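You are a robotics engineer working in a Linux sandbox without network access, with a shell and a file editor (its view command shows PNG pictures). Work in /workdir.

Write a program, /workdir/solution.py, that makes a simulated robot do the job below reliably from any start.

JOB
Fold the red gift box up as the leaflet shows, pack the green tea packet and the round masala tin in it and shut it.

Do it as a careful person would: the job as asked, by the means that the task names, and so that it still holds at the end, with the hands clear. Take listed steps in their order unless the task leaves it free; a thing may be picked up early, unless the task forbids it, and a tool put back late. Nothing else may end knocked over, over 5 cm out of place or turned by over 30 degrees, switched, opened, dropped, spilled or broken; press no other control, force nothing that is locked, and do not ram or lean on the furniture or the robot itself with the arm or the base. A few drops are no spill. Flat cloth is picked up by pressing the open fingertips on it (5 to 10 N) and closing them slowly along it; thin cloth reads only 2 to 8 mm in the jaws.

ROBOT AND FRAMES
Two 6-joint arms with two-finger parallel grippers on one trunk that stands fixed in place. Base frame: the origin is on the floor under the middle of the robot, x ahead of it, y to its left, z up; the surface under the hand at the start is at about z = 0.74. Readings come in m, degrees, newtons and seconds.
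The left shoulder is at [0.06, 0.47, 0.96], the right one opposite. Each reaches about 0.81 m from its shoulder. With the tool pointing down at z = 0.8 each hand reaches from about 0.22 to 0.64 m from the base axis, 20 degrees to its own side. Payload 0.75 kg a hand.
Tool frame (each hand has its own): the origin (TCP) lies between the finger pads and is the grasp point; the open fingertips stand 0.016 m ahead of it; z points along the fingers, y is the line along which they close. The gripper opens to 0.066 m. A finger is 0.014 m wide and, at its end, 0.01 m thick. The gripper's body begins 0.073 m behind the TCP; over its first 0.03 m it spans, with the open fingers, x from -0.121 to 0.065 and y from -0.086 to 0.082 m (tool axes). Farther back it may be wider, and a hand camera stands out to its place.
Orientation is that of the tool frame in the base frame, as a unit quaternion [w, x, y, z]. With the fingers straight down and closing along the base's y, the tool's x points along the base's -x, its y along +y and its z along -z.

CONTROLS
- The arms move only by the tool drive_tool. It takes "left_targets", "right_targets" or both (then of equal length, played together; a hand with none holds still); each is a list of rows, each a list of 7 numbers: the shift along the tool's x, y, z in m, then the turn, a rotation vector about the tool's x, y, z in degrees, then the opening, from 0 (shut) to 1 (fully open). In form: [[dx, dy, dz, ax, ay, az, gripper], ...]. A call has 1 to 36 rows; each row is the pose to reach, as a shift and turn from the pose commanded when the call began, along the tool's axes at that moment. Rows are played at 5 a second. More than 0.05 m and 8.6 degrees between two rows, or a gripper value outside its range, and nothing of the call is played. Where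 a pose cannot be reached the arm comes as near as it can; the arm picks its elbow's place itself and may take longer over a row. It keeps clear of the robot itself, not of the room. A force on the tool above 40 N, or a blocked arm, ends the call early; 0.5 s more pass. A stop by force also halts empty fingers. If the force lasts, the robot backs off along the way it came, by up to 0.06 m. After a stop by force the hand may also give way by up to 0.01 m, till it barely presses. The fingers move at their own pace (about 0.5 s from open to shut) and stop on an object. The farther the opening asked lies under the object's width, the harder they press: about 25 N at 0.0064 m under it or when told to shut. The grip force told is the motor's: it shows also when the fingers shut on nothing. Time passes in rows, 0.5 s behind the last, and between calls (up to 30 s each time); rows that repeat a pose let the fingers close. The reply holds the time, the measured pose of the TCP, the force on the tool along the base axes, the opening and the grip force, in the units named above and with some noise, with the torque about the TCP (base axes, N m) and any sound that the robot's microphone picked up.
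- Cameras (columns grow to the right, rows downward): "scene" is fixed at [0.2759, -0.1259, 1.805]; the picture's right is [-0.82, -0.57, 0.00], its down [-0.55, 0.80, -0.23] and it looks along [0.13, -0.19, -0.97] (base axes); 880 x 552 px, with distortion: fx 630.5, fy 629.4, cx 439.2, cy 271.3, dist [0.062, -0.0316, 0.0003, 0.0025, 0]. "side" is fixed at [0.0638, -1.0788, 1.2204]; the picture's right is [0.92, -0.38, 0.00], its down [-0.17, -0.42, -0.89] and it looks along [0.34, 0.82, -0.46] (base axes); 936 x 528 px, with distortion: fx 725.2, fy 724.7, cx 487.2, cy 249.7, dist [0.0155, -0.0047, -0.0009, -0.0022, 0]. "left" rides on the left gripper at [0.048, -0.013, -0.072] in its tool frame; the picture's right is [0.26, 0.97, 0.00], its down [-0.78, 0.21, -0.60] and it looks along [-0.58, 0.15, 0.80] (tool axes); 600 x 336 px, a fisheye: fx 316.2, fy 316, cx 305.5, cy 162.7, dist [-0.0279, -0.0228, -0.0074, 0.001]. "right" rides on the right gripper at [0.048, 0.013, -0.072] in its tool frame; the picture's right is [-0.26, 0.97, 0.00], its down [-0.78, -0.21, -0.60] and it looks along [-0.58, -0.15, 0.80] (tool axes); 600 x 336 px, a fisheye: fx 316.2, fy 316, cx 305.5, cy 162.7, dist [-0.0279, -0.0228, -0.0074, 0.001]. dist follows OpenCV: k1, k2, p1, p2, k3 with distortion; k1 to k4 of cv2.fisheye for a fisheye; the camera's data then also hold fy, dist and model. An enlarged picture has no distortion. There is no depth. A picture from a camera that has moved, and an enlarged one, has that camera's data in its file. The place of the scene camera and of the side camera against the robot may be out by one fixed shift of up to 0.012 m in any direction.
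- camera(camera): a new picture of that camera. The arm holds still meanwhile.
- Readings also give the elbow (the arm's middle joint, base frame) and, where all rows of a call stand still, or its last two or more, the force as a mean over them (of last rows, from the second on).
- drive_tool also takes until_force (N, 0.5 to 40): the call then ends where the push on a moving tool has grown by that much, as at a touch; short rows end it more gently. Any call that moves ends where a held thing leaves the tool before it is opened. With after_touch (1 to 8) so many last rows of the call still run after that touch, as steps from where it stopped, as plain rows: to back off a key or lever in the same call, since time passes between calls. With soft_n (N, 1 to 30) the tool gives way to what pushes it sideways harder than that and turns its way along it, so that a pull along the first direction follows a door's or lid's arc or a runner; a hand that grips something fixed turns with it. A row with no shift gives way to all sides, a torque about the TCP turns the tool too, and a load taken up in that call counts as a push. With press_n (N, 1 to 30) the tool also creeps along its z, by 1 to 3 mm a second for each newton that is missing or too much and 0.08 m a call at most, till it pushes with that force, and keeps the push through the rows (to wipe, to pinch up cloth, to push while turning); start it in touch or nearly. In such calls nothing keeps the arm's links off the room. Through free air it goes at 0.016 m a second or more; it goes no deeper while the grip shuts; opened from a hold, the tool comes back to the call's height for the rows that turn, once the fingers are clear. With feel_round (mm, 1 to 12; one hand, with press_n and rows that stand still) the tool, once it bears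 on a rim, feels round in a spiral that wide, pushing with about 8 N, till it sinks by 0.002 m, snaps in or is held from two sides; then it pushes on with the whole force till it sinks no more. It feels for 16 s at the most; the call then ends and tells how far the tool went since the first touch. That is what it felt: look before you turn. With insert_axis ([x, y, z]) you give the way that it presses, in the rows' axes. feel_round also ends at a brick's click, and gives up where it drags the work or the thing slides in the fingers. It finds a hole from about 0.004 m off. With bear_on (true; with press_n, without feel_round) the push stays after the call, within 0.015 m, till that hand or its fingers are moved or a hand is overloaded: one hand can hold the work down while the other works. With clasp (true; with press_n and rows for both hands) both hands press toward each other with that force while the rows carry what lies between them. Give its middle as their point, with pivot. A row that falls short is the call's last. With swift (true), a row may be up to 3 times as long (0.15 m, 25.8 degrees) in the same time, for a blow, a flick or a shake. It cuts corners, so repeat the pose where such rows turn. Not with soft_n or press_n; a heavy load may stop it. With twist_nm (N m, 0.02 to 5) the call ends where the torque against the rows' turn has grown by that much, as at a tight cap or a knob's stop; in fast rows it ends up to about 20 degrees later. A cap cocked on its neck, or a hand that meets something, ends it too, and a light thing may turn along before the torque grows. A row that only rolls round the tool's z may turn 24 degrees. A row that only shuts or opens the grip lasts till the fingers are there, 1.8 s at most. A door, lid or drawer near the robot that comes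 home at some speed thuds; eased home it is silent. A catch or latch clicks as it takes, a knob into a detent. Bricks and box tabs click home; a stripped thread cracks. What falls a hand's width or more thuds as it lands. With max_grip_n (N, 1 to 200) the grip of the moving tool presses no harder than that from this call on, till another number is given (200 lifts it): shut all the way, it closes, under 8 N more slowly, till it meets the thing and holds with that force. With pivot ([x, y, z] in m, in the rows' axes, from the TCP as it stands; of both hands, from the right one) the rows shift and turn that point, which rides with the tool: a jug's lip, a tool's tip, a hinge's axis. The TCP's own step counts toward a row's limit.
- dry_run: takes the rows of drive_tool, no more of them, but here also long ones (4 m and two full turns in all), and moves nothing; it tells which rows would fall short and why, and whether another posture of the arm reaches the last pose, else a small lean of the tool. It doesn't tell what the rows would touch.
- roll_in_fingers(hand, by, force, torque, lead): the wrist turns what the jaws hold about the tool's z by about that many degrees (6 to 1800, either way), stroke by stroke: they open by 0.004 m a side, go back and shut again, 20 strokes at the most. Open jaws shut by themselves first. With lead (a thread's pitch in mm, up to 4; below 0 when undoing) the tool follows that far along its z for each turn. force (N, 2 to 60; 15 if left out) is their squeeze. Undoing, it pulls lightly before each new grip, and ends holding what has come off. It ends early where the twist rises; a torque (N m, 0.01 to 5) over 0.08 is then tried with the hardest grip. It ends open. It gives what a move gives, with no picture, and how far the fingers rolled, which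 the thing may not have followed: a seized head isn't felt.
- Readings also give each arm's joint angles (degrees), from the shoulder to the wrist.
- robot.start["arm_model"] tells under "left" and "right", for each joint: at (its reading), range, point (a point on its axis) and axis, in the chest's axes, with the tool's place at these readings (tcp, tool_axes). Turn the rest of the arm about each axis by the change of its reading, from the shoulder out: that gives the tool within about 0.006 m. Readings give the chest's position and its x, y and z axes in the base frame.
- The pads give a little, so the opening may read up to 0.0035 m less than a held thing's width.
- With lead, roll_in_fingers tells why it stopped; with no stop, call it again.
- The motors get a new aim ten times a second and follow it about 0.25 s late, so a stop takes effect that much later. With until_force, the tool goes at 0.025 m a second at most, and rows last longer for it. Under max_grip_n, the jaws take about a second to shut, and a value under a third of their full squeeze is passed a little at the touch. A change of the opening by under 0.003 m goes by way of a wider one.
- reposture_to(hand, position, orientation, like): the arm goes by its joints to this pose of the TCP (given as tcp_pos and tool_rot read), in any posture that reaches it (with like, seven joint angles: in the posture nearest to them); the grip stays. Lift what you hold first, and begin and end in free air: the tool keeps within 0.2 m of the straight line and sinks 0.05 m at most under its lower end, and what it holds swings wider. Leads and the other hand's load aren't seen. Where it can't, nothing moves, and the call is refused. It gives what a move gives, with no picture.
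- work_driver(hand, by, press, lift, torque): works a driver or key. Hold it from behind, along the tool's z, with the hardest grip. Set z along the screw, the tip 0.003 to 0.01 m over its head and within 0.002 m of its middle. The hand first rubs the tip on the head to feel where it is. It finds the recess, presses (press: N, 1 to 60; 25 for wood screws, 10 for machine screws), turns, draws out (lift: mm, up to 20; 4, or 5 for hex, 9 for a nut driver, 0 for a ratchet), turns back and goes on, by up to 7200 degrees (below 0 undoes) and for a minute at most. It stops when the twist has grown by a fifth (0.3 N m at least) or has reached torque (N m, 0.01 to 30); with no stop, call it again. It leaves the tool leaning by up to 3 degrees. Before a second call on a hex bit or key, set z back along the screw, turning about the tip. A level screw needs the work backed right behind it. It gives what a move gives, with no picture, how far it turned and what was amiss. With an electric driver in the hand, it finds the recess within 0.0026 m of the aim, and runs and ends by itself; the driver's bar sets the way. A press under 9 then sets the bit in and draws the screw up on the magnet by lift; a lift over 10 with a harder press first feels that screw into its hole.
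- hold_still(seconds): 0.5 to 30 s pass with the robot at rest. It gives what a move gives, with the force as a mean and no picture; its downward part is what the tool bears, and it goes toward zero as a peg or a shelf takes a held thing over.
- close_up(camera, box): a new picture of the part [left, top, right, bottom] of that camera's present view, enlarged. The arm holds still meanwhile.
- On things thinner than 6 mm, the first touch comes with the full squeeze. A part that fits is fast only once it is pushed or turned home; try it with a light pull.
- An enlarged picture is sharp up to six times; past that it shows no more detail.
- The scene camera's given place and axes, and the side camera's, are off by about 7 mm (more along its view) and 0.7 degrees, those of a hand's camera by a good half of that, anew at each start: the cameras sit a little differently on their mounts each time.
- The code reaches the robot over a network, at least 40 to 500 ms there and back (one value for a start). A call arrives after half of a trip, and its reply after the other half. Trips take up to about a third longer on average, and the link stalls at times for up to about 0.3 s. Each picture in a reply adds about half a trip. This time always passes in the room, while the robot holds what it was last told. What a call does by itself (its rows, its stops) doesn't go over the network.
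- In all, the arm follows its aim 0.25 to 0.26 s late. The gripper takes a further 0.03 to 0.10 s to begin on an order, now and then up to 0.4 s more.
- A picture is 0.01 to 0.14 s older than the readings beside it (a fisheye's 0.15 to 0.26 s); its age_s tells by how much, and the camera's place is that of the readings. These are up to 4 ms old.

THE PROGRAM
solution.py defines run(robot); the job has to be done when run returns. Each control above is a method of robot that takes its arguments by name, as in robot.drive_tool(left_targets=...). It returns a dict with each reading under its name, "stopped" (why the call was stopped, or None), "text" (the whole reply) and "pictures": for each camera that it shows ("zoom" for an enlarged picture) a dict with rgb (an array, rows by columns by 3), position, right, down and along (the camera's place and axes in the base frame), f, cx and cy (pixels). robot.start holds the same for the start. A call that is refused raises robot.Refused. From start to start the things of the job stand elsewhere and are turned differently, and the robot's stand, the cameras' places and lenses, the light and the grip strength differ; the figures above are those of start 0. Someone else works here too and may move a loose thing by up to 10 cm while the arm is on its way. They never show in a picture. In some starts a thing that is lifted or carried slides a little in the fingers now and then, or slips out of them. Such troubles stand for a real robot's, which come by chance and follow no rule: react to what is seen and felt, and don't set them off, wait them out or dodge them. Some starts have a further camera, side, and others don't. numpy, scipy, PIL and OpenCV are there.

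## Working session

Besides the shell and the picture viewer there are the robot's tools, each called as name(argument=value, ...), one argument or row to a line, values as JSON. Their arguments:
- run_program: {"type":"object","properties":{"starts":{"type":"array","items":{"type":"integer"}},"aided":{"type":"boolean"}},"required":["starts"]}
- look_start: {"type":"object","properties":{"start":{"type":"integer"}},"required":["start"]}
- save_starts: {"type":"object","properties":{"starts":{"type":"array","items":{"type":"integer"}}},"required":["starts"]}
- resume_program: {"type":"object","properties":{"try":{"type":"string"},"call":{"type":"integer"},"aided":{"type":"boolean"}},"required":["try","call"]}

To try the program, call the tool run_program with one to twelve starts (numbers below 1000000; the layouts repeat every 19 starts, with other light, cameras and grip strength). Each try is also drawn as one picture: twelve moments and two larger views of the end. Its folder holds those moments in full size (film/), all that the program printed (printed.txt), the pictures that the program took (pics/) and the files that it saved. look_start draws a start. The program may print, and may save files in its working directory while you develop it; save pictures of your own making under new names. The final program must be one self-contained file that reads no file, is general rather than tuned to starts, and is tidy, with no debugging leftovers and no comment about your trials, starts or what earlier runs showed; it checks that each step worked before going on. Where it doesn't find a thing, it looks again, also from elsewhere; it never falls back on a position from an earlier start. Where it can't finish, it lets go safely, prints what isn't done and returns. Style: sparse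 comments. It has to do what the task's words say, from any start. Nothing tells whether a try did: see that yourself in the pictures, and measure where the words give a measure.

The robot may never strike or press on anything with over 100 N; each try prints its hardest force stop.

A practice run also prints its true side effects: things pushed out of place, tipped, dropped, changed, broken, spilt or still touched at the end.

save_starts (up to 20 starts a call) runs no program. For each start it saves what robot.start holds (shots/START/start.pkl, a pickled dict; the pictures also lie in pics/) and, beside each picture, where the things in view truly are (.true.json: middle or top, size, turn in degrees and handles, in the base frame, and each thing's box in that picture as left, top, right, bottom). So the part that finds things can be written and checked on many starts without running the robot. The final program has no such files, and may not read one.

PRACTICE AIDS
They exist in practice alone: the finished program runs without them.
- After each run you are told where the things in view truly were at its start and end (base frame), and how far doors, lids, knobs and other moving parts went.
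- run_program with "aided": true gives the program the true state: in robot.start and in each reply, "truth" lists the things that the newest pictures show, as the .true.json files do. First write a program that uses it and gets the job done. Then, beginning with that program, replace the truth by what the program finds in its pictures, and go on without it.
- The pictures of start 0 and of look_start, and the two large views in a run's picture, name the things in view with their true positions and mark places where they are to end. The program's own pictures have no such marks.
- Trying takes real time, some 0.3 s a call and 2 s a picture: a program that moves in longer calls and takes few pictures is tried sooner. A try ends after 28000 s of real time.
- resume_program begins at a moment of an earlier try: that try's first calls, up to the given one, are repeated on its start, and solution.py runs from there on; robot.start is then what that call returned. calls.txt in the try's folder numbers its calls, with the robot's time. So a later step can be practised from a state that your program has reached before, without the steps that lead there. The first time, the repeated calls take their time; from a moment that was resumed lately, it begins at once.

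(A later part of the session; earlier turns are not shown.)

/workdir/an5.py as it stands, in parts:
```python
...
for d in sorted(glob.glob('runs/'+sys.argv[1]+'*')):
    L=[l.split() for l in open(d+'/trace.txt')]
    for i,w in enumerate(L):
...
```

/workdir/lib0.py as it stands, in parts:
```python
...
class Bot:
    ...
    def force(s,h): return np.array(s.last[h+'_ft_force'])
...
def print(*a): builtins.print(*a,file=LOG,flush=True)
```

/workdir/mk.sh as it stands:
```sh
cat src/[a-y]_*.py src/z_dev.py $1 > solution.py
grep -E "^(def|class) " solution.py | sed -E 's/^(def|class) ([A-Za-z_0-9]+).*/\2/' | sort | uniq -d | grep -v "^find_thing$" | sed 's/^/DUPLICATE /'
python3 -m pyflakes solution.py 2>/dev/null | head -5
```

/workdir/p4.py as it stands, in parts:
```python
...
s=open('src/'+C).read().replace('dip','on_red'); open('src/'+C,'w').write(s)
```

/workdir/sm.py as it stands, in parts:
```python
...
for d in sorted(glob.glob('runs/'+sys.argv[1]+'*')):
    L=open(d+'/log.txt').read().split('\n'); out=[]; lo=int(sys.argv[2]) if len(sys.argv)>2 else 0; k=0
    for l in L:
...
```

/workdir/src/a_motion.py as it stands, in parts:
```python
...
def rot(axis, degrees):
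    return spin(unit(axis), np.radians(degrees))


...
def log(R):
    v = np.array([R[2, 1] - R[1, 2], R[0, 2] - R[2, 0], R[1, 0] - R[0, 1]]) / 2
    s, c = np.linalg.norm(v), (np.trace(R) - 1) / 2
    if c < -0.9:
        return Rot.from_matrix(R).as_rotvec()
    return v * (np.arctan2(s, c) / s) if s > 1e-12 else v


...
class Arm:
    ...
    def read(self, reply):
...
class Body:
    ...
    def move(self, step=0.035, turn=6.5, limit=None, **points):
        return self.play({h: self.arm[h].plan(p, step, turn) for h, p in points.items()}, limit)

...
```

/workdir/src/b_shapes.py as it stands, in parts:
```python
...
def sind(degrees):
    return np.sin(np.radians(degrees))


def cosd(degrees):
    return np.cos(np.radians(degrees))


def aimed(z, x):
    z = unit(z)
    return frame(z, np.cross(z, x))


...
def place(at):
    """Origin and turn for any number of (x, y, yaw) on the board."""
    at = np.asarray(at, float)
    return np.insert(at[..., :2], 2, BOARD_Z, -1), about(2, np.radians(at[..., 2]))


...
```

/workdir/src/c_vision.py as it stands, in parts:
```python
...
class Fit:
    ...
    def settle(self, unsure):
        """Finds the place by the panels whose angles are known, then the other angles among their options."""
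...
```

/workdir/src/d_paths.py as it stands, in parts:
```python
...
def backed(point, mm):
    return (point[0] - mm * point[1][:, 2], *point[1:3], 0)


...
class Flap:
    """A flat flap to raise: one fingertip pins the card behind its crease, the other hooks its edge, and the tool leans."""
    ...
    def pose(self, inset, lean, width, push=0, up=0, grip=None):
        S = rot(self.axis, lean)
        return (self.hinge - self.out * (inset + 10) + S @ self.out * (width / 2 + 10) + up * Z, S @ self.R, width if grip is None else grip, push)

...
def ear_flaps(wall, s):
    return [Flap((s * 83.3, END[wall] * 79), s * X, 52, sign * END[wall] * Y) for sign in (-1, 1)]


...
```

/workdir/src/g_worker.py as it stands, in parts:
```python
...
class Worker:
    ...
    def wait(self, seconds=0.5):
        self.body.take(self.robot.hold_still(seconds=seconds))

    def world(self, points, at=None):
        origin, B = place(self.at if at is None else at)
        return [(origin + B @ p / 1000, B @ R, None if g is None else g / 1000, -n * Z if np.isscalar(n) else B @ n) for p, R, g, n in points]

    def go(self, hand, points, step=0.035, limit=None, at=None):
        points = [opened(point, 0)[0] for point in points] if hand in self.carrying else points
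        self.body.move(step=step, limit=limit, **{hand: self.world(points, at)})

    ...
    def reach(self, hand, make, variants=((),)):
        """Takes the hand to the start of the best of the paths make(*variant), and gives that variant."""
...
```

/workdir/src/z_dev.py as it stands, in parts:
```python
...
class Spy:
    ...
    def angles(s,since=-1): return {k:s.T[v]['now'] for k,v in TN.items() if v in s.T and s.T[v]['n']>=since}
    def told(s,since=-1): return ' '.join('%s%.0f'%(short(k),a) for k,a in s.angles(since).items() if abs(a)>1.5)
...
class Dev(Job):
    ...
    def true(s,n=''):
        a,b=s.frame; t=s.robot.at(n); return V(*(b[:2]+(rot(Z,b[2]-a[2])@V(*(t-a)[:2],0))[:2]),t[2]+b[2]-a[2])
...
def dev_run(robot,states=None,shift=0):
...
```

```bash
cd /workdir; cat > t59.py <<'E'
import sys; sys.argv=['x']
from t42 import *
import re
for d in sorted(glob.glob('runs/08[58]_*'))+sorted(glob.glob('runs/08[0-4]_*')):
    try: T=open(d+'/trace.txt').read().split('\n'); L=open(d+'/log.txt').read()
    except: continue
    steps=[(int(m[2]),int(m[0])) for m in re.findall(r'STEP (\d+) (\S+).*? call (\d+)',L)]
    for i,l in enumerate(T):
        w=l.split()
        if len(w)>9 and w[3]=='4' and re.match(r'w\d\d\.\d/[6-9]|w\d\d\.\d/1\d',w[8]) and T[i+2].split()[2]=='.':
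            n=int(w[0]); st=max([s for s in steps if s[0]<=n] or [(0,0)])
            if st[1]>5: continue
            pos=lambda l: np.array([float(x) for x in re.findall(r'\[(.*), (.*)\] (\S+)',l)[0]]) if '[' in l else np.zeros(3)
            ears=lambda l: ' '.join(re.findall(r'[fb]e[+-]-?\d+',l))
            a,b,c=pos(T[i-1]),pos(l),pos(T[i+2])
            print(d[5:].replace('_start','_'),n,st[1],w[2],'yaw%.0f'%a[2],'%.2f,%.2f'%tuple(a[:2]),'F',*w[5:8],w[8],w[9],'sq',*(1000*(b-a)[:2]).round().astype(int),'lift',*(1000*(c-b)[:2]).round().astype(int),T[i+2].split()[8],'|',ears(l),'>',ears(T[i+2]))
E
python3 t59.py | cut -c1-140 | head -90; cat mockA.txt
```

```text
085_38 166 3 r yaw130 0.37,-0.36 F 4 4 14 w55.7/9 z0.7 sq -1 1 lift 0 1 w36.6/0 |  > fe+5
085_38 191 3 r yaw130 0.37,-0.36 F 5 2 15 w58.3/9 z0.8 sq 0 0 lift 3 0 w49.0/9 | fe+5 > fe+66
085_38 264 5 r yaw-98 0.36,-0.20 F -3 -2 23 w57.4/9 z0.9 sq 0 -4 lift 1 1 w50.3/9 |  > be+61
085_40 125 3 r yaw-90 0.33,-0.11 F -3 -2 23 w60.6/9 z0.0 sq 1 -2 lift 1 1 w41.1/0 |  > be+5
085_40 147 3 r yaw-90 0.33,-0.11 F -2 -3 20 w59.2/9 z0.3 sq 0 -2 lift 2 2 w50.2/8 | be+5 > be+67
085_40 185 4 r yaw-52 0.35,-0.14 F 4 3 17 w60.2/9 z0.4 sq 1 -2 lift 1 0 w41.6/0 | be+34 > be+34
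085_40 209 4 r yaw-52 0.35,-0.14 F 3 1 20 w59.6/9 z0.4 sq 1 -1 lift 0 -1 w40.1/0 | be+34 > be+34
085_40 233 4 r yaw-52 0.35,-0.14 F 1 1 20 w60.5/9 z0.5 sq 2 -1 lift 1 -1 w41.0/0 | be+34 > fe+3 be+34
085_40 257 4 r yaw-53 0.35,-0.14 F 2 1 20 w58.3/8 z0.2 sq 1 -2 lift 3 0 w50.0/8 | fe+3 be+34 > fe+64 be+34
085_40 291 4 r yaw-52 0.35,-0.14 F 0 1 20 w56.9/8 z0.7 sq 1 0 lift 1 0 w30.8/0 | fe+24 be+34 > fe+105 be+34
085_41 131 3 r yaw-90 0.38,-0.13 F 0 -1 22 w61.0/9 z2.9 sq 0 -1 lift 1 0 w51.5/9 |  > fe+64
085_41 201 5 r yaw-105 0.33,-0.18 F -2 -1 18 w59.9/9 z2.2 sq 0 -1 lift 1 1 w51.1/8 |  > be+63
085_43 131 3 r yaw-131 0.37,-0.14 F 0 0 20 w58.7/10 z1.3 sq -1 -1 lift 1 1 w39.0/0 |  > be+5
085_43 154 3 r yaw-131 0.38,-0.14 F -2 -2 20 w59.7/9 z1.3 sq -2 -2 lift 3 3 w50.0/10 | be+5 > be+68
085_43 192 4 r yaw-53 0.36,-0.14 F 4 1 16 w59.9/8 z1.4 sq 1 -2 lift 0 0 w43.6/0 | be+35 > fe+4 be+35
085_43 215 4 r yaw-53 0.36,-0.14 F 1 0 17 w59.5/9 z1.4 sq 1 -2 lift 4 0 w49.9/9 | fe+4 be+35 > fe+66 be+35
085_46 130 3 r yaw-90 0.33,-0.08 F 0 -2 20 w61.4/7 z-0.2 sq 0 -1 lift 1 2 w40.4/0 |  > fe+8
085_46 153 3 r yaw-90 0.34,-0.08 F 0 -2 20 w59.6/9 z0.1 sq 0 -1 lift 2 7 w49.0/8 | fe+8 > fe+71
085_46 221 5 r yaw-98 0.32,-0.18 F -2 -2 23 w60.4/9 z0.4 sq 0 -1 lift 1 1 w51.4/8 |  > be+63
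085_47 128 3 r yaw-90 0.33,-0.09 F -1 -4 21 w59.8/9 z1.1 sq 0 -3 lift 1 1 w43.2/0 |  > fe+10
085_47 151 3 r yaw-91 0.33,-0.09 F -1 0 20 w59.5/9 z1.1 sq 0 0 lift 0 3 w48.3/8 | fe+10 > fe+73
085_47 220 5 r yaw-105 0.34,-0.16 F -4 0 20 w61.0/9 z1.6 sq 0 0 lift 2 2 w51.9/8 |  > be+64
085_52 132 3 r yaw-90 0.38,-0.12 F -2 -4 21 w61.6/8 z1.2 sq 0 0 lift 1 0 w38.5/0 |  > fe+5
085_52 150 3 r yaw-90 0.39,-0.11 F -3 -4 24 w58.6/10 z1.0 sq 0 -2 lift 1 0 w49.5/9 | fe+5 > fe+67
085_52 229 5 r yaw-105 0.33,-0.16 F -3 -1 19 w60.3/9 z0.8 sq 1 0 lift 1 1 w51.1/9 |  > be+64
085_54 128 3 r yaw-90 0.38,-0.13 F -2 -2 20 w58.4/9 z0.5 sq 0 -2 lift 1 0 w38.7/0 |  > fe+7
085_54 151 3 r yaw-90 0.39,-0.13 F -2 -2 21 w57.9/11 z0.8 sq 0 -1 lift 1 2 w48.7/9 | fe+7 > fe+68
085_54 228 5 r yaw-105 0.33,-0.18 F -3 -2 21 w58.8/10 z0.9 sq 0 -2 lift 1 0 w50.7/9 | fe+2 > fe+2 be+63
085_56 128 3 r yaw-90 0.38,-0.13 F -2 -2 19 w58.4/9 z0.0 sq 0 -1 lift 0 0 w39.8/0 |  > fe+5
085_56 146 3 r yaw-90 0.39,-0.13 F -1 -1 23 w59.2/8 z-0.2 sq 1 -2 lift 1 1 w49.4/10 | fe+5 > fe+68
085_56 217 5 r yaw-105 0.33,-0.16 F -2 -2 20 w60.5/9 z0.0 sq -1 -2 lift 3 3 w51.6/8 |  > be+64
088_50 126 3 r yaw-92 0.38,-0.11 F -2 -2 18 w58.6/9 z1.8 sq 0 -1 lift 0 0 w39.7/0 |  > fe+4
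088_50 147 3 r yaw-92 0.38,-0.10 F -2 -4 22 w59.9/9 z1.6 sq 0 -1 lift 1 1 w50.2/8 | fe+4 > fe+67
088_50 218 5 r yaw-105 0.33,-0.18 F 0 0 21 w58.7/10 z1.1 sq 0 -2 lift 1 2 w50.4/8 |  > be+63
088_51 168 3 r yaw160 0.42,-0.32 F -1 -1 23 w60.5/9 z-0.8 sq -2 1 lift 1 0 w41.3/0 |  > fe+3
088_51 189 3 r yaw159 0.42,-0.32 F -1 0 20 w57.8/10 z-1.1 sq -1 1 lift 2 0 w49.7/9 | fe+3 > fe+64
088_51 267 5 r yaw-98 0.36,-0.20 F -2 -2 20 w58.4/8 z-0.4 sq 0 -2 lift 1 1 w50.6/8 |  > be+62
088_57 163 3 r yaw130 0.37,-0.36 F 1 2 19 w60.4/9 z0.6 sq -1 1 lift 0 0 w41.0/0 |  > 
088_57 190 3 r yaw130 0.37,-0.36 F 0 0 16 w60.0/8 z0.8 sq 0 0 lift 0 0 w41.0/0 |  > fe+3
088_57 215 3 r yaw130 0.37,-0.36 F 3 3 18 w58.6/9 z1.0 sq -1 1 lift 2 0 w49.8/9 | fe+3 > fe+64
088_57 312 5 r yaw-98 0.36,-0.20 F -1 -2 20 w60.7/9 z0.9 sq 0 -2 lift 3 3 w51.6/9 |  > be+64
088_58 128 3 r yaw-112 0.40,-0.18 F -2 -2 21 w58.7/9 z0.9 sq -1 -2 lift 0 0 w40.2/0 |  > fe+5
088_58 153 3 r yaw-112 0.40,-0.17 F -2 -2 21 w61.3/10 z1.1 sq -1 -1 lift 2 1 w50.4/9 | fe+5 > fe+69
088_58 220 5 r yaw-99 0.34,-0.20 F -3 -2 18 w59.1/8 z1.4 sq 0 -1 lift 1 1 w51.0/8 | fe+2 > fe+2 be+62
088_61 141 3 r yaw-143 0.38,-0.09 F -2 -1 24 w59.0/9 z1.2 sq -3 -2 lift 4 3 w43.9/0 |  > be+5
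088_61 165 3 r yaw-143 0.39,-0.09 F -3 -2 20 w60.0/10 z1.2 sq -1 -1 lift 4 4 w50.3/8 | be+5 > be+67
088_61 213 4 r yaw-61 0.39,-0.14 F 2 -1 17 w58.9/10 z1.2 sq 1 -2 lift 0 0 w40.3/0 | be+35 > fe+4 be+35
088_61 234 4 r yaw-61 0.39,-0.13 F 4 2 17 w58.2/9 z1.2 sq 1 -2 lift 2 0 w49.6/9 | fe+4 be+35 > fe+65 be+35
088_63 127 3 r yaw21 0.41,-0.12 F -5 -3 19 w59.0/10 z1.5 sq -1 -1 lift 2 2 w44.4/0 |  > fe-3
088_63 151 3 r yaw21 0.42,-0.12 F -1 -1 22 w60.9/8 z1.6 sq -2 0 lift 5 4 w51.0/9 | fe-3 > fe-66
088_63 222 5 r yaw-98 0.34,-0.18 F -6 -4 21 w59.7/9 z1.3 sq 0 -3 lift 2 2 w51.2/8 |  > be+63
088_64 143 3 r yaw-139 0.35,-0.06 F -1 -1 20 w59.2/9 z1.4 sq -3 -2 lift 5 5 w50.8/10 |  > be+61
088_64 196 4 r yaw-52 0.36,-0.13 F 6 4 14 w61.4/9 z1.4 sq 0 -1 lift 1 -1 w40.0/0 | be+31 > be+31
088_64 220 4 r yaw-53 0.36,-0.13 F 4 3 14 w60.5/9 z1.4 sq 2 -3 lift 2 0 w51.2/8 | be+31 > fe+63 be+31
088_66 133 3 r yaw-90 0.33,-0.09 F -2 -2 21 w62.2/8 z1.4 sq 0 -1 lift 2 2 w39.2/0 |  > be+4
088_66 157 3 r yaw-91 0.33,-0.09 F -4 -4 22 w60.0/8 z1.5 sq 1 -2 lift 4 5 w50.2/9 | be+4 > be+67
088_66 194 4 r yaw-52 0.35,-0.14 F 5 4 14 w60.0/8 z1.7 sq 1 -2 lift 1 0 w41.5/0 | be+35 > be+35
088_66 220 4 r yaw-53 0.36,-0.13 F 3 1 19 w60.1/9 z1.4 sq 1 -2 lift 2 0 w41.1/0 | be+35 > fe+15 be+35
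088_66 242 4 r yaw-55 0.36,-0.13 F 2 3 18 w58.0/8 z1.8 sq 0 -1 lift 2 -1 w45.1/8 | fe+15 be+35 > fe+78 be+35
088_67 165 3 r yaw-159 0.29,-0.20 F 3 4 19 w59.3/8 z0.1 sq 2 1 lift -3 -2 w40.4/0 |  > 
088_67 190 3 r yaw-160 0.29,-0.20 F 2 2 21 w59.6/8 z0.2 sq 2 1 lift -4 -3 w40.2/0 |  > 
088_67 216 3 r yaw-161 0.29,-0.20 F 1 1 19 w60.5/8 z0.2 sq 2 1 lift -5 -2 w40.7/0 |  > 
088_67 242 3 r yaw-163 0.29,-0.20 F 1 1 19 w57.3/8 z0.2 sq 1 0 lift -5 -3 w36.9/0 |  > 
088_67 265 3 r yaw-164 0.28,-0.21 F 2 1 20 w59.1/8 z0.2 sq 2 1 lift -6 -3 w40.4/0 |  > 
088_67 293 3 r yaw-166 0.28,-0.21 F 4 4 17 w58.7/8 z0.1 sq 2 0 lift -6 -2 w39.6/0 |  > 
088_67 319 3 r yaw-168 0.27,-0.21 F 1 0 19 w60.4/8 z0.1 sq 3 0 lift -7 -3 w40.7/0 |  > 
088_67 361 3 r yaw-171 0.28,-0.22 F 3 2 20 w60.4/8 z0.2 sq 3 0 lift -6 -1 w40.9/0 |  > 
088_67 387 3 r yaw-172 0.28,-0.22 F 2 3 19 w58.0/8 z0.3 sq 2 -1 lift -5 -2 w37.2/0 |  > 
088_67 415 3 r yaw-174 0.27,-0.22 F 0 0 20 w58.5/8 z0.3 sq 2 1 lift -3 -1 w40.4/0 |  > fe-2
088_68 128 3 r yaw-70 0.35,-0.20 F 3 2 12 w60.3/9 z0.8 sq 0 -1 lift 0 0 w41.4/0 |  > 
088_68 152 3 r yaw-70 0.35,-0.20 F 2 -1 12 w57.4/8 z0.9 sq 0 -1 lift 1 0 w37.4/0 |  > fe+4
088_68 175 3 r yaw-71 0.35,-0.20 F -3 1 20 w60.4/9 z0.8 sq 1 -1 lift 2 -1 w50.4/8 | fe+4 > fe+67
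088_72 145 3 r yaw157 0.41,-0.22 F -4 -5 21 w59.7/10 z1.4 sq -2 2 lift 1 0 w40.4/0 |  > fe+12
088_72 184 3 r yaw157 0.42,-0.25 F -3 -3 19 w59.9/9 z1.9 sq 0 0 lift 1 1 w48.0/8 | fe+12 > fe+75
088_72 282 5 r yaw-98 0.35,-0.19 F -2 -2 19 w57.6/9 z1.9 sq 0 -1 lift 2 2 w30.6/0 | be+24 > be+107
088_74 131 3 r yaw-97 0.39,-0.12 F -2 -3 21 w60.8/8 z-0.2 sq 0 -1 lift 1 1 w51.8/8 |  > fe+64
088_74 204 5 r yaw-97 0.35,-0.18 F -4 -4 22 w59.1/8 z-0.4 sq 0 -2 lift 1 1 w50.6/8 | fe+2 > fe+2 be+63
081_19 165 3 r yaw130 0.37,-0.36 F 2 2 20 w60.1/10 [0.368, sq -1 2 lift 3 -1 w51.8/10 |  > fe+60
081_19 224 5 r yaw-113 0.36,-0.18 F -4 -3 19 w60.0/10 f84 sq 0 -1 lift 3 2 w50.7/9 |  > be+64
081_20 128 3 r yaw-112 0.40,-0.18 F -1 -1 19 w60.2/9 [0.401, sq -1 -1 lift 1 1 w43.4/0 |  > fe+6
081_20 152 3 r yaw-112 0.41,-0.17 F -3 -3 19 w59.0/9 fe+6 sq -1 -2 lift 1 1 w49.2/8 | fe+6 > fe+69
081_20 222 5 r yaw-98 0.32,-0.18 F -1 -1 20 w58.7/9 f84 sq 0 -2 lift 1 2 w50.6/9 |  > be+62
081_21 130 3 r yaw-90 0.33,-0.11 F 0 -1 23 w60.7/9 [0.326, sq 1 -1 lift 0 0 w40.3/0 |  > be+5
081_21 151 3 r yaw-90 0.33,-0.11 F -2 -3 23 w59.4/9 be+5 sq 0 -2 lift 3 3 w50.1/9 | be+5 > be+67
081_21 190 4 r yaw-52 0.36,-0.14 F 3 2 18 w60.5/9 be+34 sq 0 -1 lift 0 0 w39.4/0 | be+34 > fe+3 be+34
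081_21 214 4 r yaw-52 0.36,-0.13 F 2 2 15 w59.3/9 fe+3 sq 0 -1 lift 3 0 w51.1/9 | fe+3 be+34 > fe+62 be+34
081_23 148 3 r yaw-143 0.38,-0.10 F -1 -1 21 w60.4/8 [0.381, sq -2 -2 lift 6 6 w51.8/8 |  > be+62
081_24 185 3 r yaw-131 0.37,-0.14 F -3 -1 20 w59.6/9 [0.373, sq -1 -2 lift 3 2 w40.1/0 |  > be+5
081_24 210 3 r yaw-131 0.38,-0.14 F 0 -1 20 w60.0/8 be+5 sq 0 -1 lift 4 3 w50.0/7 | be+5 > be+68
081_24 248 4 r yaw-52 0.36,-0.14 F 4 2 17 w60.9/8 be+35 sq 1 -1 lift 0 0 w40.3/0 | be+35 > fe+4 be+35
LAYOUT 2
```

```bash
cd /workdir; cat e66.py e70.py; cat mockA.txt
```

```text
def run(robot):
    global STOP_AFTER, MAXT
    STOP_AFTER=20; MAXT=3000
    dev_run(robot,'082_start20/state0439')
def run(robot):
    global AID, MAXT, MAXFAIL
    AID=False; MAXT=2600; MAXFAIL=7
    dev_run(robot)
LAYOUT 2
  total sim 1316 calls 401 cpu 80
LAYOUT 3
```

```bash
cd /workdir; sed -n '/^class Body/,$p' src/a_motion.py
```

```text
class Body:
    def __init__(self, robot):
        self.robot = robot
        self.arm = {h: Arm(robot.start, h) for h in HANDS}
        self.reply, self.clicks = robot.start, 0

    def move(self, step=0.035, turn=6.5, limit=None, **points):
        return self.play({h: self.arm[h].plan(p, step, turn) for h, p in points.items()}, limit)

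    def commands(self, rows):
        """The poses to command for joint rows of one hand or both, in steps that the robot takes."""
        last = {h: (*self.arm[h].cmd, self.arm[h].grip) for h in rows}
        for i in range(max(map(len, rows.values()))):
            new, n = {}, 1
            for h in rows:
                arm = self.arm[h]
                q, grip, arm.push = rows[h][min(i, len(rows[h]) - 1)]
                # The jaws make a change of under 3 mm by way of a wider opening.
                if abs(grip - arm.grip) > 0.0031:
                    arm.grip = grip if grip > 0.0031 else 0.0
                p, R = arm.lead(q)
                turn = log(last[h][1].T @ R)
                new[h] = p, turn
                n = max(n, np.linalg.norm(p - last[h][0]) / 0.045, np.degrees(np.linalg.norm(turn)) / 8.2)
            n = int(np.ceil(n))
            for t in np.arange(1, n + 1) / n:
                row = {h: (last[h][0] + (p - last[h][0]) * t, last[h][1] @ exp(turn * t), self.arm[h].grip) for h, (p, turn) in new.items()}
                yield row
            last = row

    def send(self, todo, limit):
        """Plays as many commands as fit in one call, and tells how many."""
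        args, base = {h + "_targets": [] for h in todo[0]}, {h: self.arm[h].cmd for h in todo[0]}
        for n, row in enumerate(todo[:36], 1):
            for h, (p, R, grip) in row.items():
                p0, R0 = base[h]
                self.arm[h].cmd = p, R
                shift = R0.T @ (p - TIP * R[:, 2] - p0 + TIP * R0[:, 2])
                args[h + "_targets"].append([*map(float, shift), *map(float, np.degrees(log(R0.T @ R))), float(np.clip(grip / OPEN, 0, 1))])
            if max(np.linalg.norm(targets[-1][3:6]) for targets in args.values()) > 100:
                break
        self.take(self.robot.drive_tool(**args, **({"max_grip_n": limit} if limit else {})))
        return n

    def play(self, rows, limit=None):
        todo = list(self.commands(rows))
        while todo:
            others = {h: (*arm.cmd, arm.grip) for h, arm in self.arm.items() if h not in rows}
            n, stop = self.send(todo, limit), self.reply["stopped"]
            short = [h for h in rows if h + " hand out of reach" in self.reply["text"]]
            if stop:
                for arm in self.arm.values():
                    arm.cmd = arm.told
                if others:
                    self.send([others], None)
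            if stop and "left the tool" in stop:
                n = int(re.search(r"row (\d+)", stop).group(1))
                todo = todo[min(n, len(todo) - 1):]
                continue
            if stop or short:
                for h in rows:
                    self.arm[h].sync()
                raise Trouble("a hand was stopped" if stop else "a hand fell short of its aim")
            todo = todo[n:]

    def repose(self, hand, q):
        arm = self.arm[hand]
        p, R = arm.fk(q - arm.offset)
        x, y, z, w = Rot.from_matrix(R).as_quat()
        like = np.insert(np.degrees((q - arm.offset) * arm.sign), 2, 0)
        self.take(self.robot.reposture_to(hand=hand, position=(p - TIP * R[:, 2]).tolist(), orientation=[w, x, y, z], like=like.tolist()))
        arm.sync((p, R))
        arm.aim = q

    def take(self, reply):
        self.reply = reply
        self.clicks += "".join(re.findall(r"heard:.*", reply["text"])).count("click")
        for arm in self.arm.values():
            arm.read(reply)

    def settle(self, *hands, tol=0.0008, tries=3):
        """Work the last millimetres off; only for hands that are in free air."""
        for _ in range(tries):
            rows = {}
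            for h in hands:
                arm = self.arm[h]
                (p, R), (a, A) = arm.pose(), arm.goal()
                if np.linalg.norm(p - a) < tol and np.linalg.norm(log(R @ A.T)) < tol / 0.15:
                    continue
                e = arm.aim - arm.q - arm.offset
                big = np.abs(e) > np.radians(0.03)
                onward = big & (e * arm.way > 0) & (np.abs(arm.way) > 0.9)
                arm.bias = np.clip(arm.bias + np.where(onward, e, 0), -0.03, 0.03)
                arm.way = np.where(big, np.sign(e), arm.way)
                rows[h] = [(arm.aim, arm.grip, arm.push)]
            if not rows:
                break
            self.play(rows)
```

```bash
cd /workdir; ls runs/088_start67/state0174.pkl; cat > e71.py <<'E'
def lift_x(self,hand,flaps,angle,lean0=-2.2,sq=10,rock=0.15,roll=0,P=19,first=None,tag='',P2=.9,N=8):
    flap, = self.reach(hand, Flap.path, [(flap,) for flap in flaps])
    arm, length = self.arm[hand], flap.length
    flap.R=rot(flap.out,roll)@flap.R
    inset, lean, push = min(9, (66 - length * cosd(angle)) / 2 + 1.5), lean0, P
    self.go(hand, [flap.pose(inset, lean, 66, up=9)], 0.02)
    self.body.settle(hand)
    self.go(hand, [flap.pose(inset, lean, 66, n, up) for n, up in ((0, 2), (push / 3, 0.5), (push, 0), (push, 0))], 0.004)
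    def st():
        B=place(self.at)[1]; R=B.T@arm.pose()[1]; e=np.degrees(log(R@aimed(-Z,flap.R[:,0]*(1,1,0)/np.linalg.norm(flap.R[:2,0])).T))
        return 'F%.0f tq%.2f/%.2f ln%.1f rl%.1f w%.1f'%(arm.force[2],arm.torque@B@flap.axis,arm.torque@B@flap.out,e@flap.axis,e@flap.out,arm.width*1000)
    out=[]
    for k in range(8):
        pinned = k > 0 and (lean > -1 or arm.torque @ place(self.at)[1] @ flap.axis < rock)
        if pinned and (arm.force[2] > P-.5 or push >= 30): break
        lean, push = lean + 0.25 * (not pinned)*(rock<5), min(push + 0.7 * (P+2.5 - arm.force[2]) * (k > 0), 30)
        self.go(hand, [flap.pose(inset, lean, 66, push)])
    out.append('cmd%.1f '%lean+st())
    self.go(hand, [flap.pose(inset, lean, 66, push, 0, length * cosd(angle) + inset - 10)] * 4, limit=sq)
    out.append(st())
    inset = np.clip(1000 * arm.width + 1 - length * cosd(angle), 0, 14)
    a = np.arange(angle, 90)
    x, z = inset + 10 + length * cosd(a), length * sind(a) - 1
    up = z[0] * cosd(lean) - x[0] * sind(lean)
    leans, widths, rows = np.degrees(np.arctan2(z, x) - np.arcsin(up / np.hypot(x, z))), np.sqrt(x * x + z * z - up * up) - 10, []
    for lean in np.linspace(lean, flap.lean, N)[1:]:
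        width = np.interp(lean, leans, widths)
        rows.append(flap.pose(inset, lean, width, np.interp(lean, (8, 40), (P2 * push, 14.5)), 0, max(width - 11, 0)))
    self.body.move(turn=8, **{hand: self.world(rows)})
    self.wait(1.5); out.append(self.robot.told(self.robot.n))
    free = [flap.pose(inset, lean, *w) for w in ((width, 5), (width / 2 + 33, 5), (66, 5), (66, 0, 5), (66, 0, 10))]
    self.go(hand, free + [backed(free[-1], 20), backed(free[-1], 40)], limit=200)
    print(tag,flap.R[:,0].round(),' | '.join(out),'=>',self.robot.told(),flush=True)
def exp_work(self,first=0):
    for wall,s,sign,k in PLAN:
        if abs(self.robot.angles().get((wall+' ear',s),0))>2.5: continue
        self.at=self.true()-ERR(self)
        try: lift_x(self,'right',ear_flaps(wall,s) if sign is None else ear_flaps(wall,s)[sign:sign+1],0,tag='%s%d %s'%(wall,s,k),**k)
        except Trouble as e: print(wall,s,k,e)
def ERR(s): return 0
def run(robot):
    global AID
    AID=False; Dev.work=exp_work
    dev_run(robot,STATE)
STATE='088_start67/state0174'
PLAN=[('front',-1,None,k) for k in ({},dict(lean0=-3.7,rock=9),dict(sq=20),dict(sq=5),dict(roll=3),dict(roll=-3),dict(lean0=-1))]+[('front',-1,0,{}),('front',-1,1,{})]
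E
sh mk.sh e71.py; cat mockA.txt
```

```text
runs/088_start67/state0174.pkl
LAYOUT 2
  total sim 1316 calls 401 cpu 80
LAYOUT 3
```

resume_program(
  try="088_start67",
  call=174,
  aided=true,
)

```text
start 67: the program ran to its end; ended at 428 s after 56 calls; force stops 0; side effects: none; picture: runs/089_start67/film.png
truly, at the start (base frame, m): red gift box middle [0.303, -0.187, 0.747], turned -158.0 degrees; green tea packet middle [0.579, 0.129, 0.754], turned 48.0 degrees; red gift box inside top [0.305, -0.191, 0.748], turned -158.0 degrees; round masala tin middle [0.47, 0.064, 0.754], turned -68.0 degrees; red gift box back wall middle [0.335, -0.266, 0.747], turned to -0.0 degrees (shut 90.0, open 0.0); grey work board middle [0.371, -0.204, 0.743], turned -135.0 degrees; red gift box left back ear middle [0.435, -0.224, 0.747], turned to 0.0 degrees (shut 90.0, open 0.0); red gift box lid middle [0.367, -0.344, 0.747], turned to -0.0 degrees (shut 90.0, open 0.0); red gift box left lid wing middle [0.459, -0.308, 0.747], turned to 0.0 degrees (shut 90.0, open 0.0); red gift box left outer wall middle [0.41, -0.144, 0.747], turned to 0.0 degrees (shut 90.0, open 0.0); red gift box right back ear middle [0.234, -0.305, 0.747], turned to 0.0 degrees (shut 90.0, open 0.0); red gift box left wall top middle [0.439, -0.133, 0.747], turned to -0.0 degrees (shut 90.0, open 0.0); red gift box right lid wing middle [0.275, -0.383, 0.747], turned to 0.0 degrees (shut 90.0, open 0.0); red gift box tuck flap middle [0.397, -0.419, 0.747], turned to -0.0 degrees (shut 90.0, open 0.0); red gift box left inner wall middle [0.468, -0.121, 0.747], turned to -0.0 degrees (shut 90.0, open 0.0); red gift box right outer wall middle [0.197, -0.23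, 0.747], turned to 0.0 degrees (shut 90.0, open 0.0)
truly, at the end (base frame, m): red gift box middle [0.264, -0.218, 0.747], turned -163.0 degrees; green tea packet middle [0.579, 0.129, 0.754], turned 48.0 degrees; red gift box inside top [0.265, -0.222, 0.748], turned -163.0 degrees; round masala tin middle [0.418, 0.081, 0.754], turned -70.0 degrees; red gift box left front ear middle [0.344, -0.107, 0.75], turned to 6.4 degrees (shut 90.0, open 0.0); red gift box front wall middle [0.24, -0.137, 0.747], turned to 0.0 degrees (shut 90.0, open 0.0); red gift box left outer wall middle [0.374, -0.185, 0.747], turned to 0.2 degrees (shut 90.0, open 0.0); red gift box left wall top middle [0.404, -0.176, 0.747], turned to -0.1 degrees (shut 90.0, open 0.0); grey work board middle [0.371, -0.204, 0.743], turned -135.0 degrees; red gift box left inner wall middle [0.434, -0.167, 0.747], turned to 0.1 degrees (shut 90.0, open 0.0); red gift box left back ear middle [0.392, -0.266, 0.747], turned to 0.1 degrees (shut 90.0, open 0.0); red gift box right front ear middle [0.137, -0.169, 0.747], turned to 0.1 degrees (shut 90.0, open 0.0); red gift box back wall middle [0.289, -0.299, 0.747], turned to -0.1 degrees (shut 90.0, open 0.0); red gift box right outer wall middle [0.154, -0.251, 0.747], turned to -0.0 degrees (shut 90.0, open 0.0); red gift box right back ear middle [0.185, -0.329, 0.747], turned to 0.0 degrees (shut 90.0, open 0.0); red gift box left lid wing middle [0.408, -0.352, 0.747], turned to 0.1 degrees (shut 90.0, open 0.0)
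truly, parts that move: red gift box back wall turns from 90 (shut) to 0 (open) degrees: -0 at the start, -0.1 to -0 on the way, -0.1 at the end; red gift box left back ear turns from 90 (shut) to 0 (open) degrees: 0 at the start, 0 to 0.1 on the way, 0.1 at the end; red gift box lid turns from 90 (shut) to 0 (open) degrees: -0 at the start, -0 to 0.1 on the way, 0.1 at the end; red gift box left lid wing turns from 90 (shut) to 0 (open) degrees: 0 at the start, 0 to 0.1 on the way, 0.1 at the end; red gift box left outer wall turns from 90 (shut) to 0 (open) degrees: 0 at the start, 0 to 0.2 on the way, 0.2 at the end; red gift box right back ear turns from 90 (shut) to 0 (open) degrees: 0 at the start, 0 to 0 on the way, 0 at the end; red gift box left wall top turns from 90 (shut) to 0 (open) degrees: -0 at the start, -0.3 to -0 on the way, -0.1 at the end; red gift box right lid wing turns from 90 (shut) to 0 (open) degrees: 0 at the start, 0 to 0.1 on the way, 0.1 at the end
front-1 {} [0. 1. 0.] cmd-1.7 F17 tq-0.47/-0.03 ln-1.2 rl0.2 w65.8 | F18 tq-0.45/0.11 ln-1.2 rl0.0 w59.1 |  => 
front-1 {'lean0': -3.7, 'rock': 9} [0. 1. 0.] cmd-3.7 F27 tq1.10/0.09 ln-3.3 rl-0.2 w64.0 | F20 tq0.78/-0.00 ln-2.1 rl0.1 w50.9 |  => 
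front-1 {'sq': 20} [0. 1. 0.] cmd-1.5 F20 tq-0.09/-0.03 ln-1.3 rl0.1 w65.7 | F17 tq-0.25/0.13 ln-1.1 rl0.1 w52.8 |  => fe-6
```

```bash
cd /workdir; python3 - <<'E'
s=open('e71.py').read()
s=s.replace("P2=.9,N=8)","P2=.9,N=8,sq2=None,P3=14.5)").replace("self.body.move(turn=8, **","self.body.move(turn=8, limit=sq2, **").replace("(P2 * push, 14.5)","(P2 * push, P3)")
s=s[:s.index("PLAN=[")]+"PLAN=[(w,-1,None,k) for w in ('front','back') for k in (dict(sq2=18,P=23,P2=1,P3=20,rock=.4),dict(sq2=18,P=23,P2=1,P3=20))]\n"
open('e71.py','w').write(s)
E
sh mk.sh e71.py; cat mockA.txt
```

```text
LAYOUT 2
  total sim 1316 calls 401 cpu 80
LAYOUT 3
  total sim 1365 calls 411 cpu 82
LAYOUT 5
  total sim 1308 calls 393 cpu 78
LAYOUT 7
  total sim 1340 calls 405 cpu 89
LAYOUT 29
  total sim 1377 calls 413 cpu 94
LAYOUT 12
  total sim 1298 calls 392 cpu 88
LAYOUT 4
```

resume_program(
  try="088_start67",
  call=174,
  aided=true,
)

```text
start 67: the program ran to its end; ended at 402 s after 32 calls; force stops 0; side effects: none; picture: runs/090_start67/film.png
truly, at the start (base frame, m): red gift box middle [0.303, -0.187, 0.747], turned -158.0 degrees; green tea packet middle [0.579, 0.129, 0.754], turned 48.0 degrees; red gift box inside top [0.305, -0.191, 0.748], turned -158.0 degrees; round masala tin middle [0.47, 0.064, 0.754], turned -68.0 degrees; red gift box back wall middle [0.335, -0.266, 0.747], turned to -0.0 degrees (shut 90.0, open 0.0); grey work board middle [0.371, -0.204, 0.743], turned -135.0 degrees; red gift box left back ear middle [0.435, -0.224, 0.747], turned to 0.0 degrees (shut 90.0, open 0.0); red gift box lid middle [0.367, -0.344, 0.747], turned to -0.0 degrees (shut 90.0, open 0.0); red gift box left lid wing middle [0.459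, -0.308, 0.747], turned to 0.0 degrees (shut 90.0, open 0.0); red gift box left outer wall middle [0.41, -0.144, 0.747], turned to 0.0 degrees (shut 90.0, open 0.0); red gift box right back ear middle [0.234, -0.305, 0.747], turned to 0.0 degrees (shut 90.0, open 0.0); red gift box left wall top middle [0.439, -0.133, 0.747], turned to -0.0 degrees (shut 90.0, open 0.0); red gift box right lid wing middle [0.275, -0.383, 0.747], turned to 0.0 degrees (shut 90.0, open 0.0); red gift box tuck flap middle [0.397, -0.419, 0.747], turned to -0.0 degrees (shut 90.0, open 0.0); red gift box left inner wall middle [0.468, -0.121, 0.747], turned to -0.0 degrees (shut 90.0, open 0.0); red gift box right outer wall middle [0.197, -0.23, 0.747], turned to 0.0 degrees (shut 90.0, open 0.0)
truly, at the end (base frame, m): red gift box middle [0.283, -0.21, 0.747], turned -163.0 degrees; green tea packet middle [0.579, 0.129, 0.754], turned 48.0 degrees; red gift box inside top [0.284, -0.213, 0.748], turned -163.0 degrees; round masala tin middle [0.418, 0.081, 0.754], turned -70.0 degrees; red gift box left front ear middle [0.361, -0.098, 0.747], turned to 0.1 degrees (shut 90.0, open 0.0); red gift box front wall middle [0.258, -0.129, 0.747], turned to 0.0 degrees (shut 90.0, open 0.0); red gift box left outer wall middle [0.393, -0.175, 0.747], turned to 0.1 degrees (shut 90.0, open 0.0); grey work board middle [0.371, -0.204, 0.743], turned -135.0 degrees; red gift box left wall top middle [0.423, -0.166, 0.747], turned to -0.2 degrees (shut 90.0, open 0.0); red gift box left inner wall middle [0.452, -0.157, 0.747], turned to 0.2 degrees (shut 90.0, open 0.0); red gift box right front ear middle [0.155, -0.162, 0.747], turned to 0.1 degrees (shut 90.0, open 0.0); red gift box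 left back ear middle [0.411, -0.257, 0.747], turned to 0.0 degrees (shut 90.0, open 0.0); red gift box back wall middle [0.309, -0.291, 0.747], turned to -0.1 degrees (shut 90.0, open 0.0); red gift box right outer wall middle [0.173, -0.244, 0.747], turned to -0.0 degrees (shut 90.0, open 0.0); red gift box right back ear middle [0.205, -0.322, 0.747], turned to 0.0 degrees (shut 90.0, open 0.0); red gift box left lid wing middle [0.429, -0.343, 0.747], turned to 0.0 degrees (shut 90.0, open 0.0)
truly, parts that move: red gift box back wall turns from 90 (shut) to 0 (open) degrees: -0 at the start, -0.1 to -0 on the way, -0.1 at the end; red gift box left back ear turns from 90 (shut) to 0 (open) degrees: 0 at the start, 0 to 0 on the way, 0 at the end; red gift box lid turns from 90 (shut) to 0 (open) degrees: -0 at the start, -0 to 0.1 on the way, 0.1 at the end; red gift box left lid wing turns from 90 (shut) to 0 (open) degrees: 0 at the start, 0 to 0 on the way, 0 at the end; red gift box left outer wall turns from 90 (shut) to 0 (open) degrees: 0 at the start, 0 to 0.1 on the way, 0.1 at the end; red gift box right back ear turns from 90 (shut) to 0 (open) degrees: 0 at the start, 0 to 0 on the way, 0 at the end; red gift box left wall top turns from 90 (shut) to 0 (open) degrees: -0 at the start, -0.2 to -0 on the way, -0.2 at the end; red gift box right lid wing turns from 90 (shut) to 0 (open) degrees: 0 at the start, 0 to 0 on the way, 0 at the end
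front-1 {'sq2': 18, 'P': 23, 'P2': 1, 'P3': 20, 'rock': 0.4} [0. 1. 0.] cmd-1.7 F18 tq0.17/0.03 ln-1.4 rl0.1 w65.9 | F21 tq-0.34/-0.06 ln-1.3 rl-0.1 w60.8 |  => 
front-1 {'sq2': 18, 'P': 23, 'P2': 1, 'P3': 20} [0. 1. 0.] cmd-1.7 F19 tq-0.54/0.06 ln-1.1 rl0.1 w65.0 | F20 tq-0.20/0.15 ln-1.3 rl-0.0 w57.1 |  => 
back -1 {'sq2': 18, 'P': 23, 'P2': 1, 'P3': 20, 'rock': 0.4} the right hand doesn't reach the box
back -1 {'sq2': 18, 'P': 23, 'P2': 1, 'P3': 20} the right hand doesn't reach the box
```

```bash
cd /workdir; python3 - <<'E'
s=open('e71.py').read()
s=s.replace("P3=14.5)","P3=14.5,steps=None,ins=None)")
s=s.replace("    for lean in np.linspace(lean, flap.lean, N)[1:]:","    for lean in steps or np.linspace(lean, flap.lean, N)[1:]:")
s=s.replace("    self.body.move(turn=8, limit=sq2, **{hand: self.world(rows)})","""    for part in ([[r] for r in rows] if steps else [rows]):
        self.body.move(turn=8, limit=sq2, **{hand: self.world(part)})
        if steps: out.append('\\n   '+st()+' g%.0f ear%.1f wall%.1f'%(self.body.reply['right_grip_force'],self.robot.angles()['front ear',-1],self.robot.angles()['front']))""")
s=s.replace("    self.go(hand, [flap.pose(inset, lean, 66, up=9)], 0.02)","    inset=ins or inset\n    self.go(hand, [flap.pose(inset, lean, 66, up=9)], 0.02)")
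s=s[:s.index("PLAN=[")]+"S=[0,1,2.5,4,6]\nPLAN=[('front',-1,None,dict(steps=S,**k)) for k in (dict(),dict(sq=5),dict(sq=7,rock=.5),dict(sq=7,roll=3),dict(sq=7,roll=-3),dict(sq=7,ins=4))]\n"
open('e71.py','w').write(s)
E
sh mk.sh e71.py; sed -n '/^class Arm/,/^class Body/p' src/a_motion.py | sed -n '/def lead/,$p'
```

```text
    def lead(self, q):
        """The command that brings the joints to q against their friction."""
        self.way = np.clip(self.way + (q - self.aim) / np.radians(0.04), -1, 1)
        self.aim = q
        p, R, P, axes = self.links(q)
        give = np.cross(axes, p - P) @ self.push / STIFF
        masses = (((P[1] + P[2]) / 2, 2), (P[2] + 0.55 * (P[4] - P[2]), 4), (P[4] + R @ [-0.012, 0, 0.075], 6))
        load = sum(-9.81 * np.cross(axes, c - P)[:, 2] * (np.arange(6) < n) for c, n in masses)
        return self.fk(q - self.offset + self.bias + (PLAY + LOADED_PLAY * np.abs(load)) * self.way - SAG * load + give)


class Body:
```

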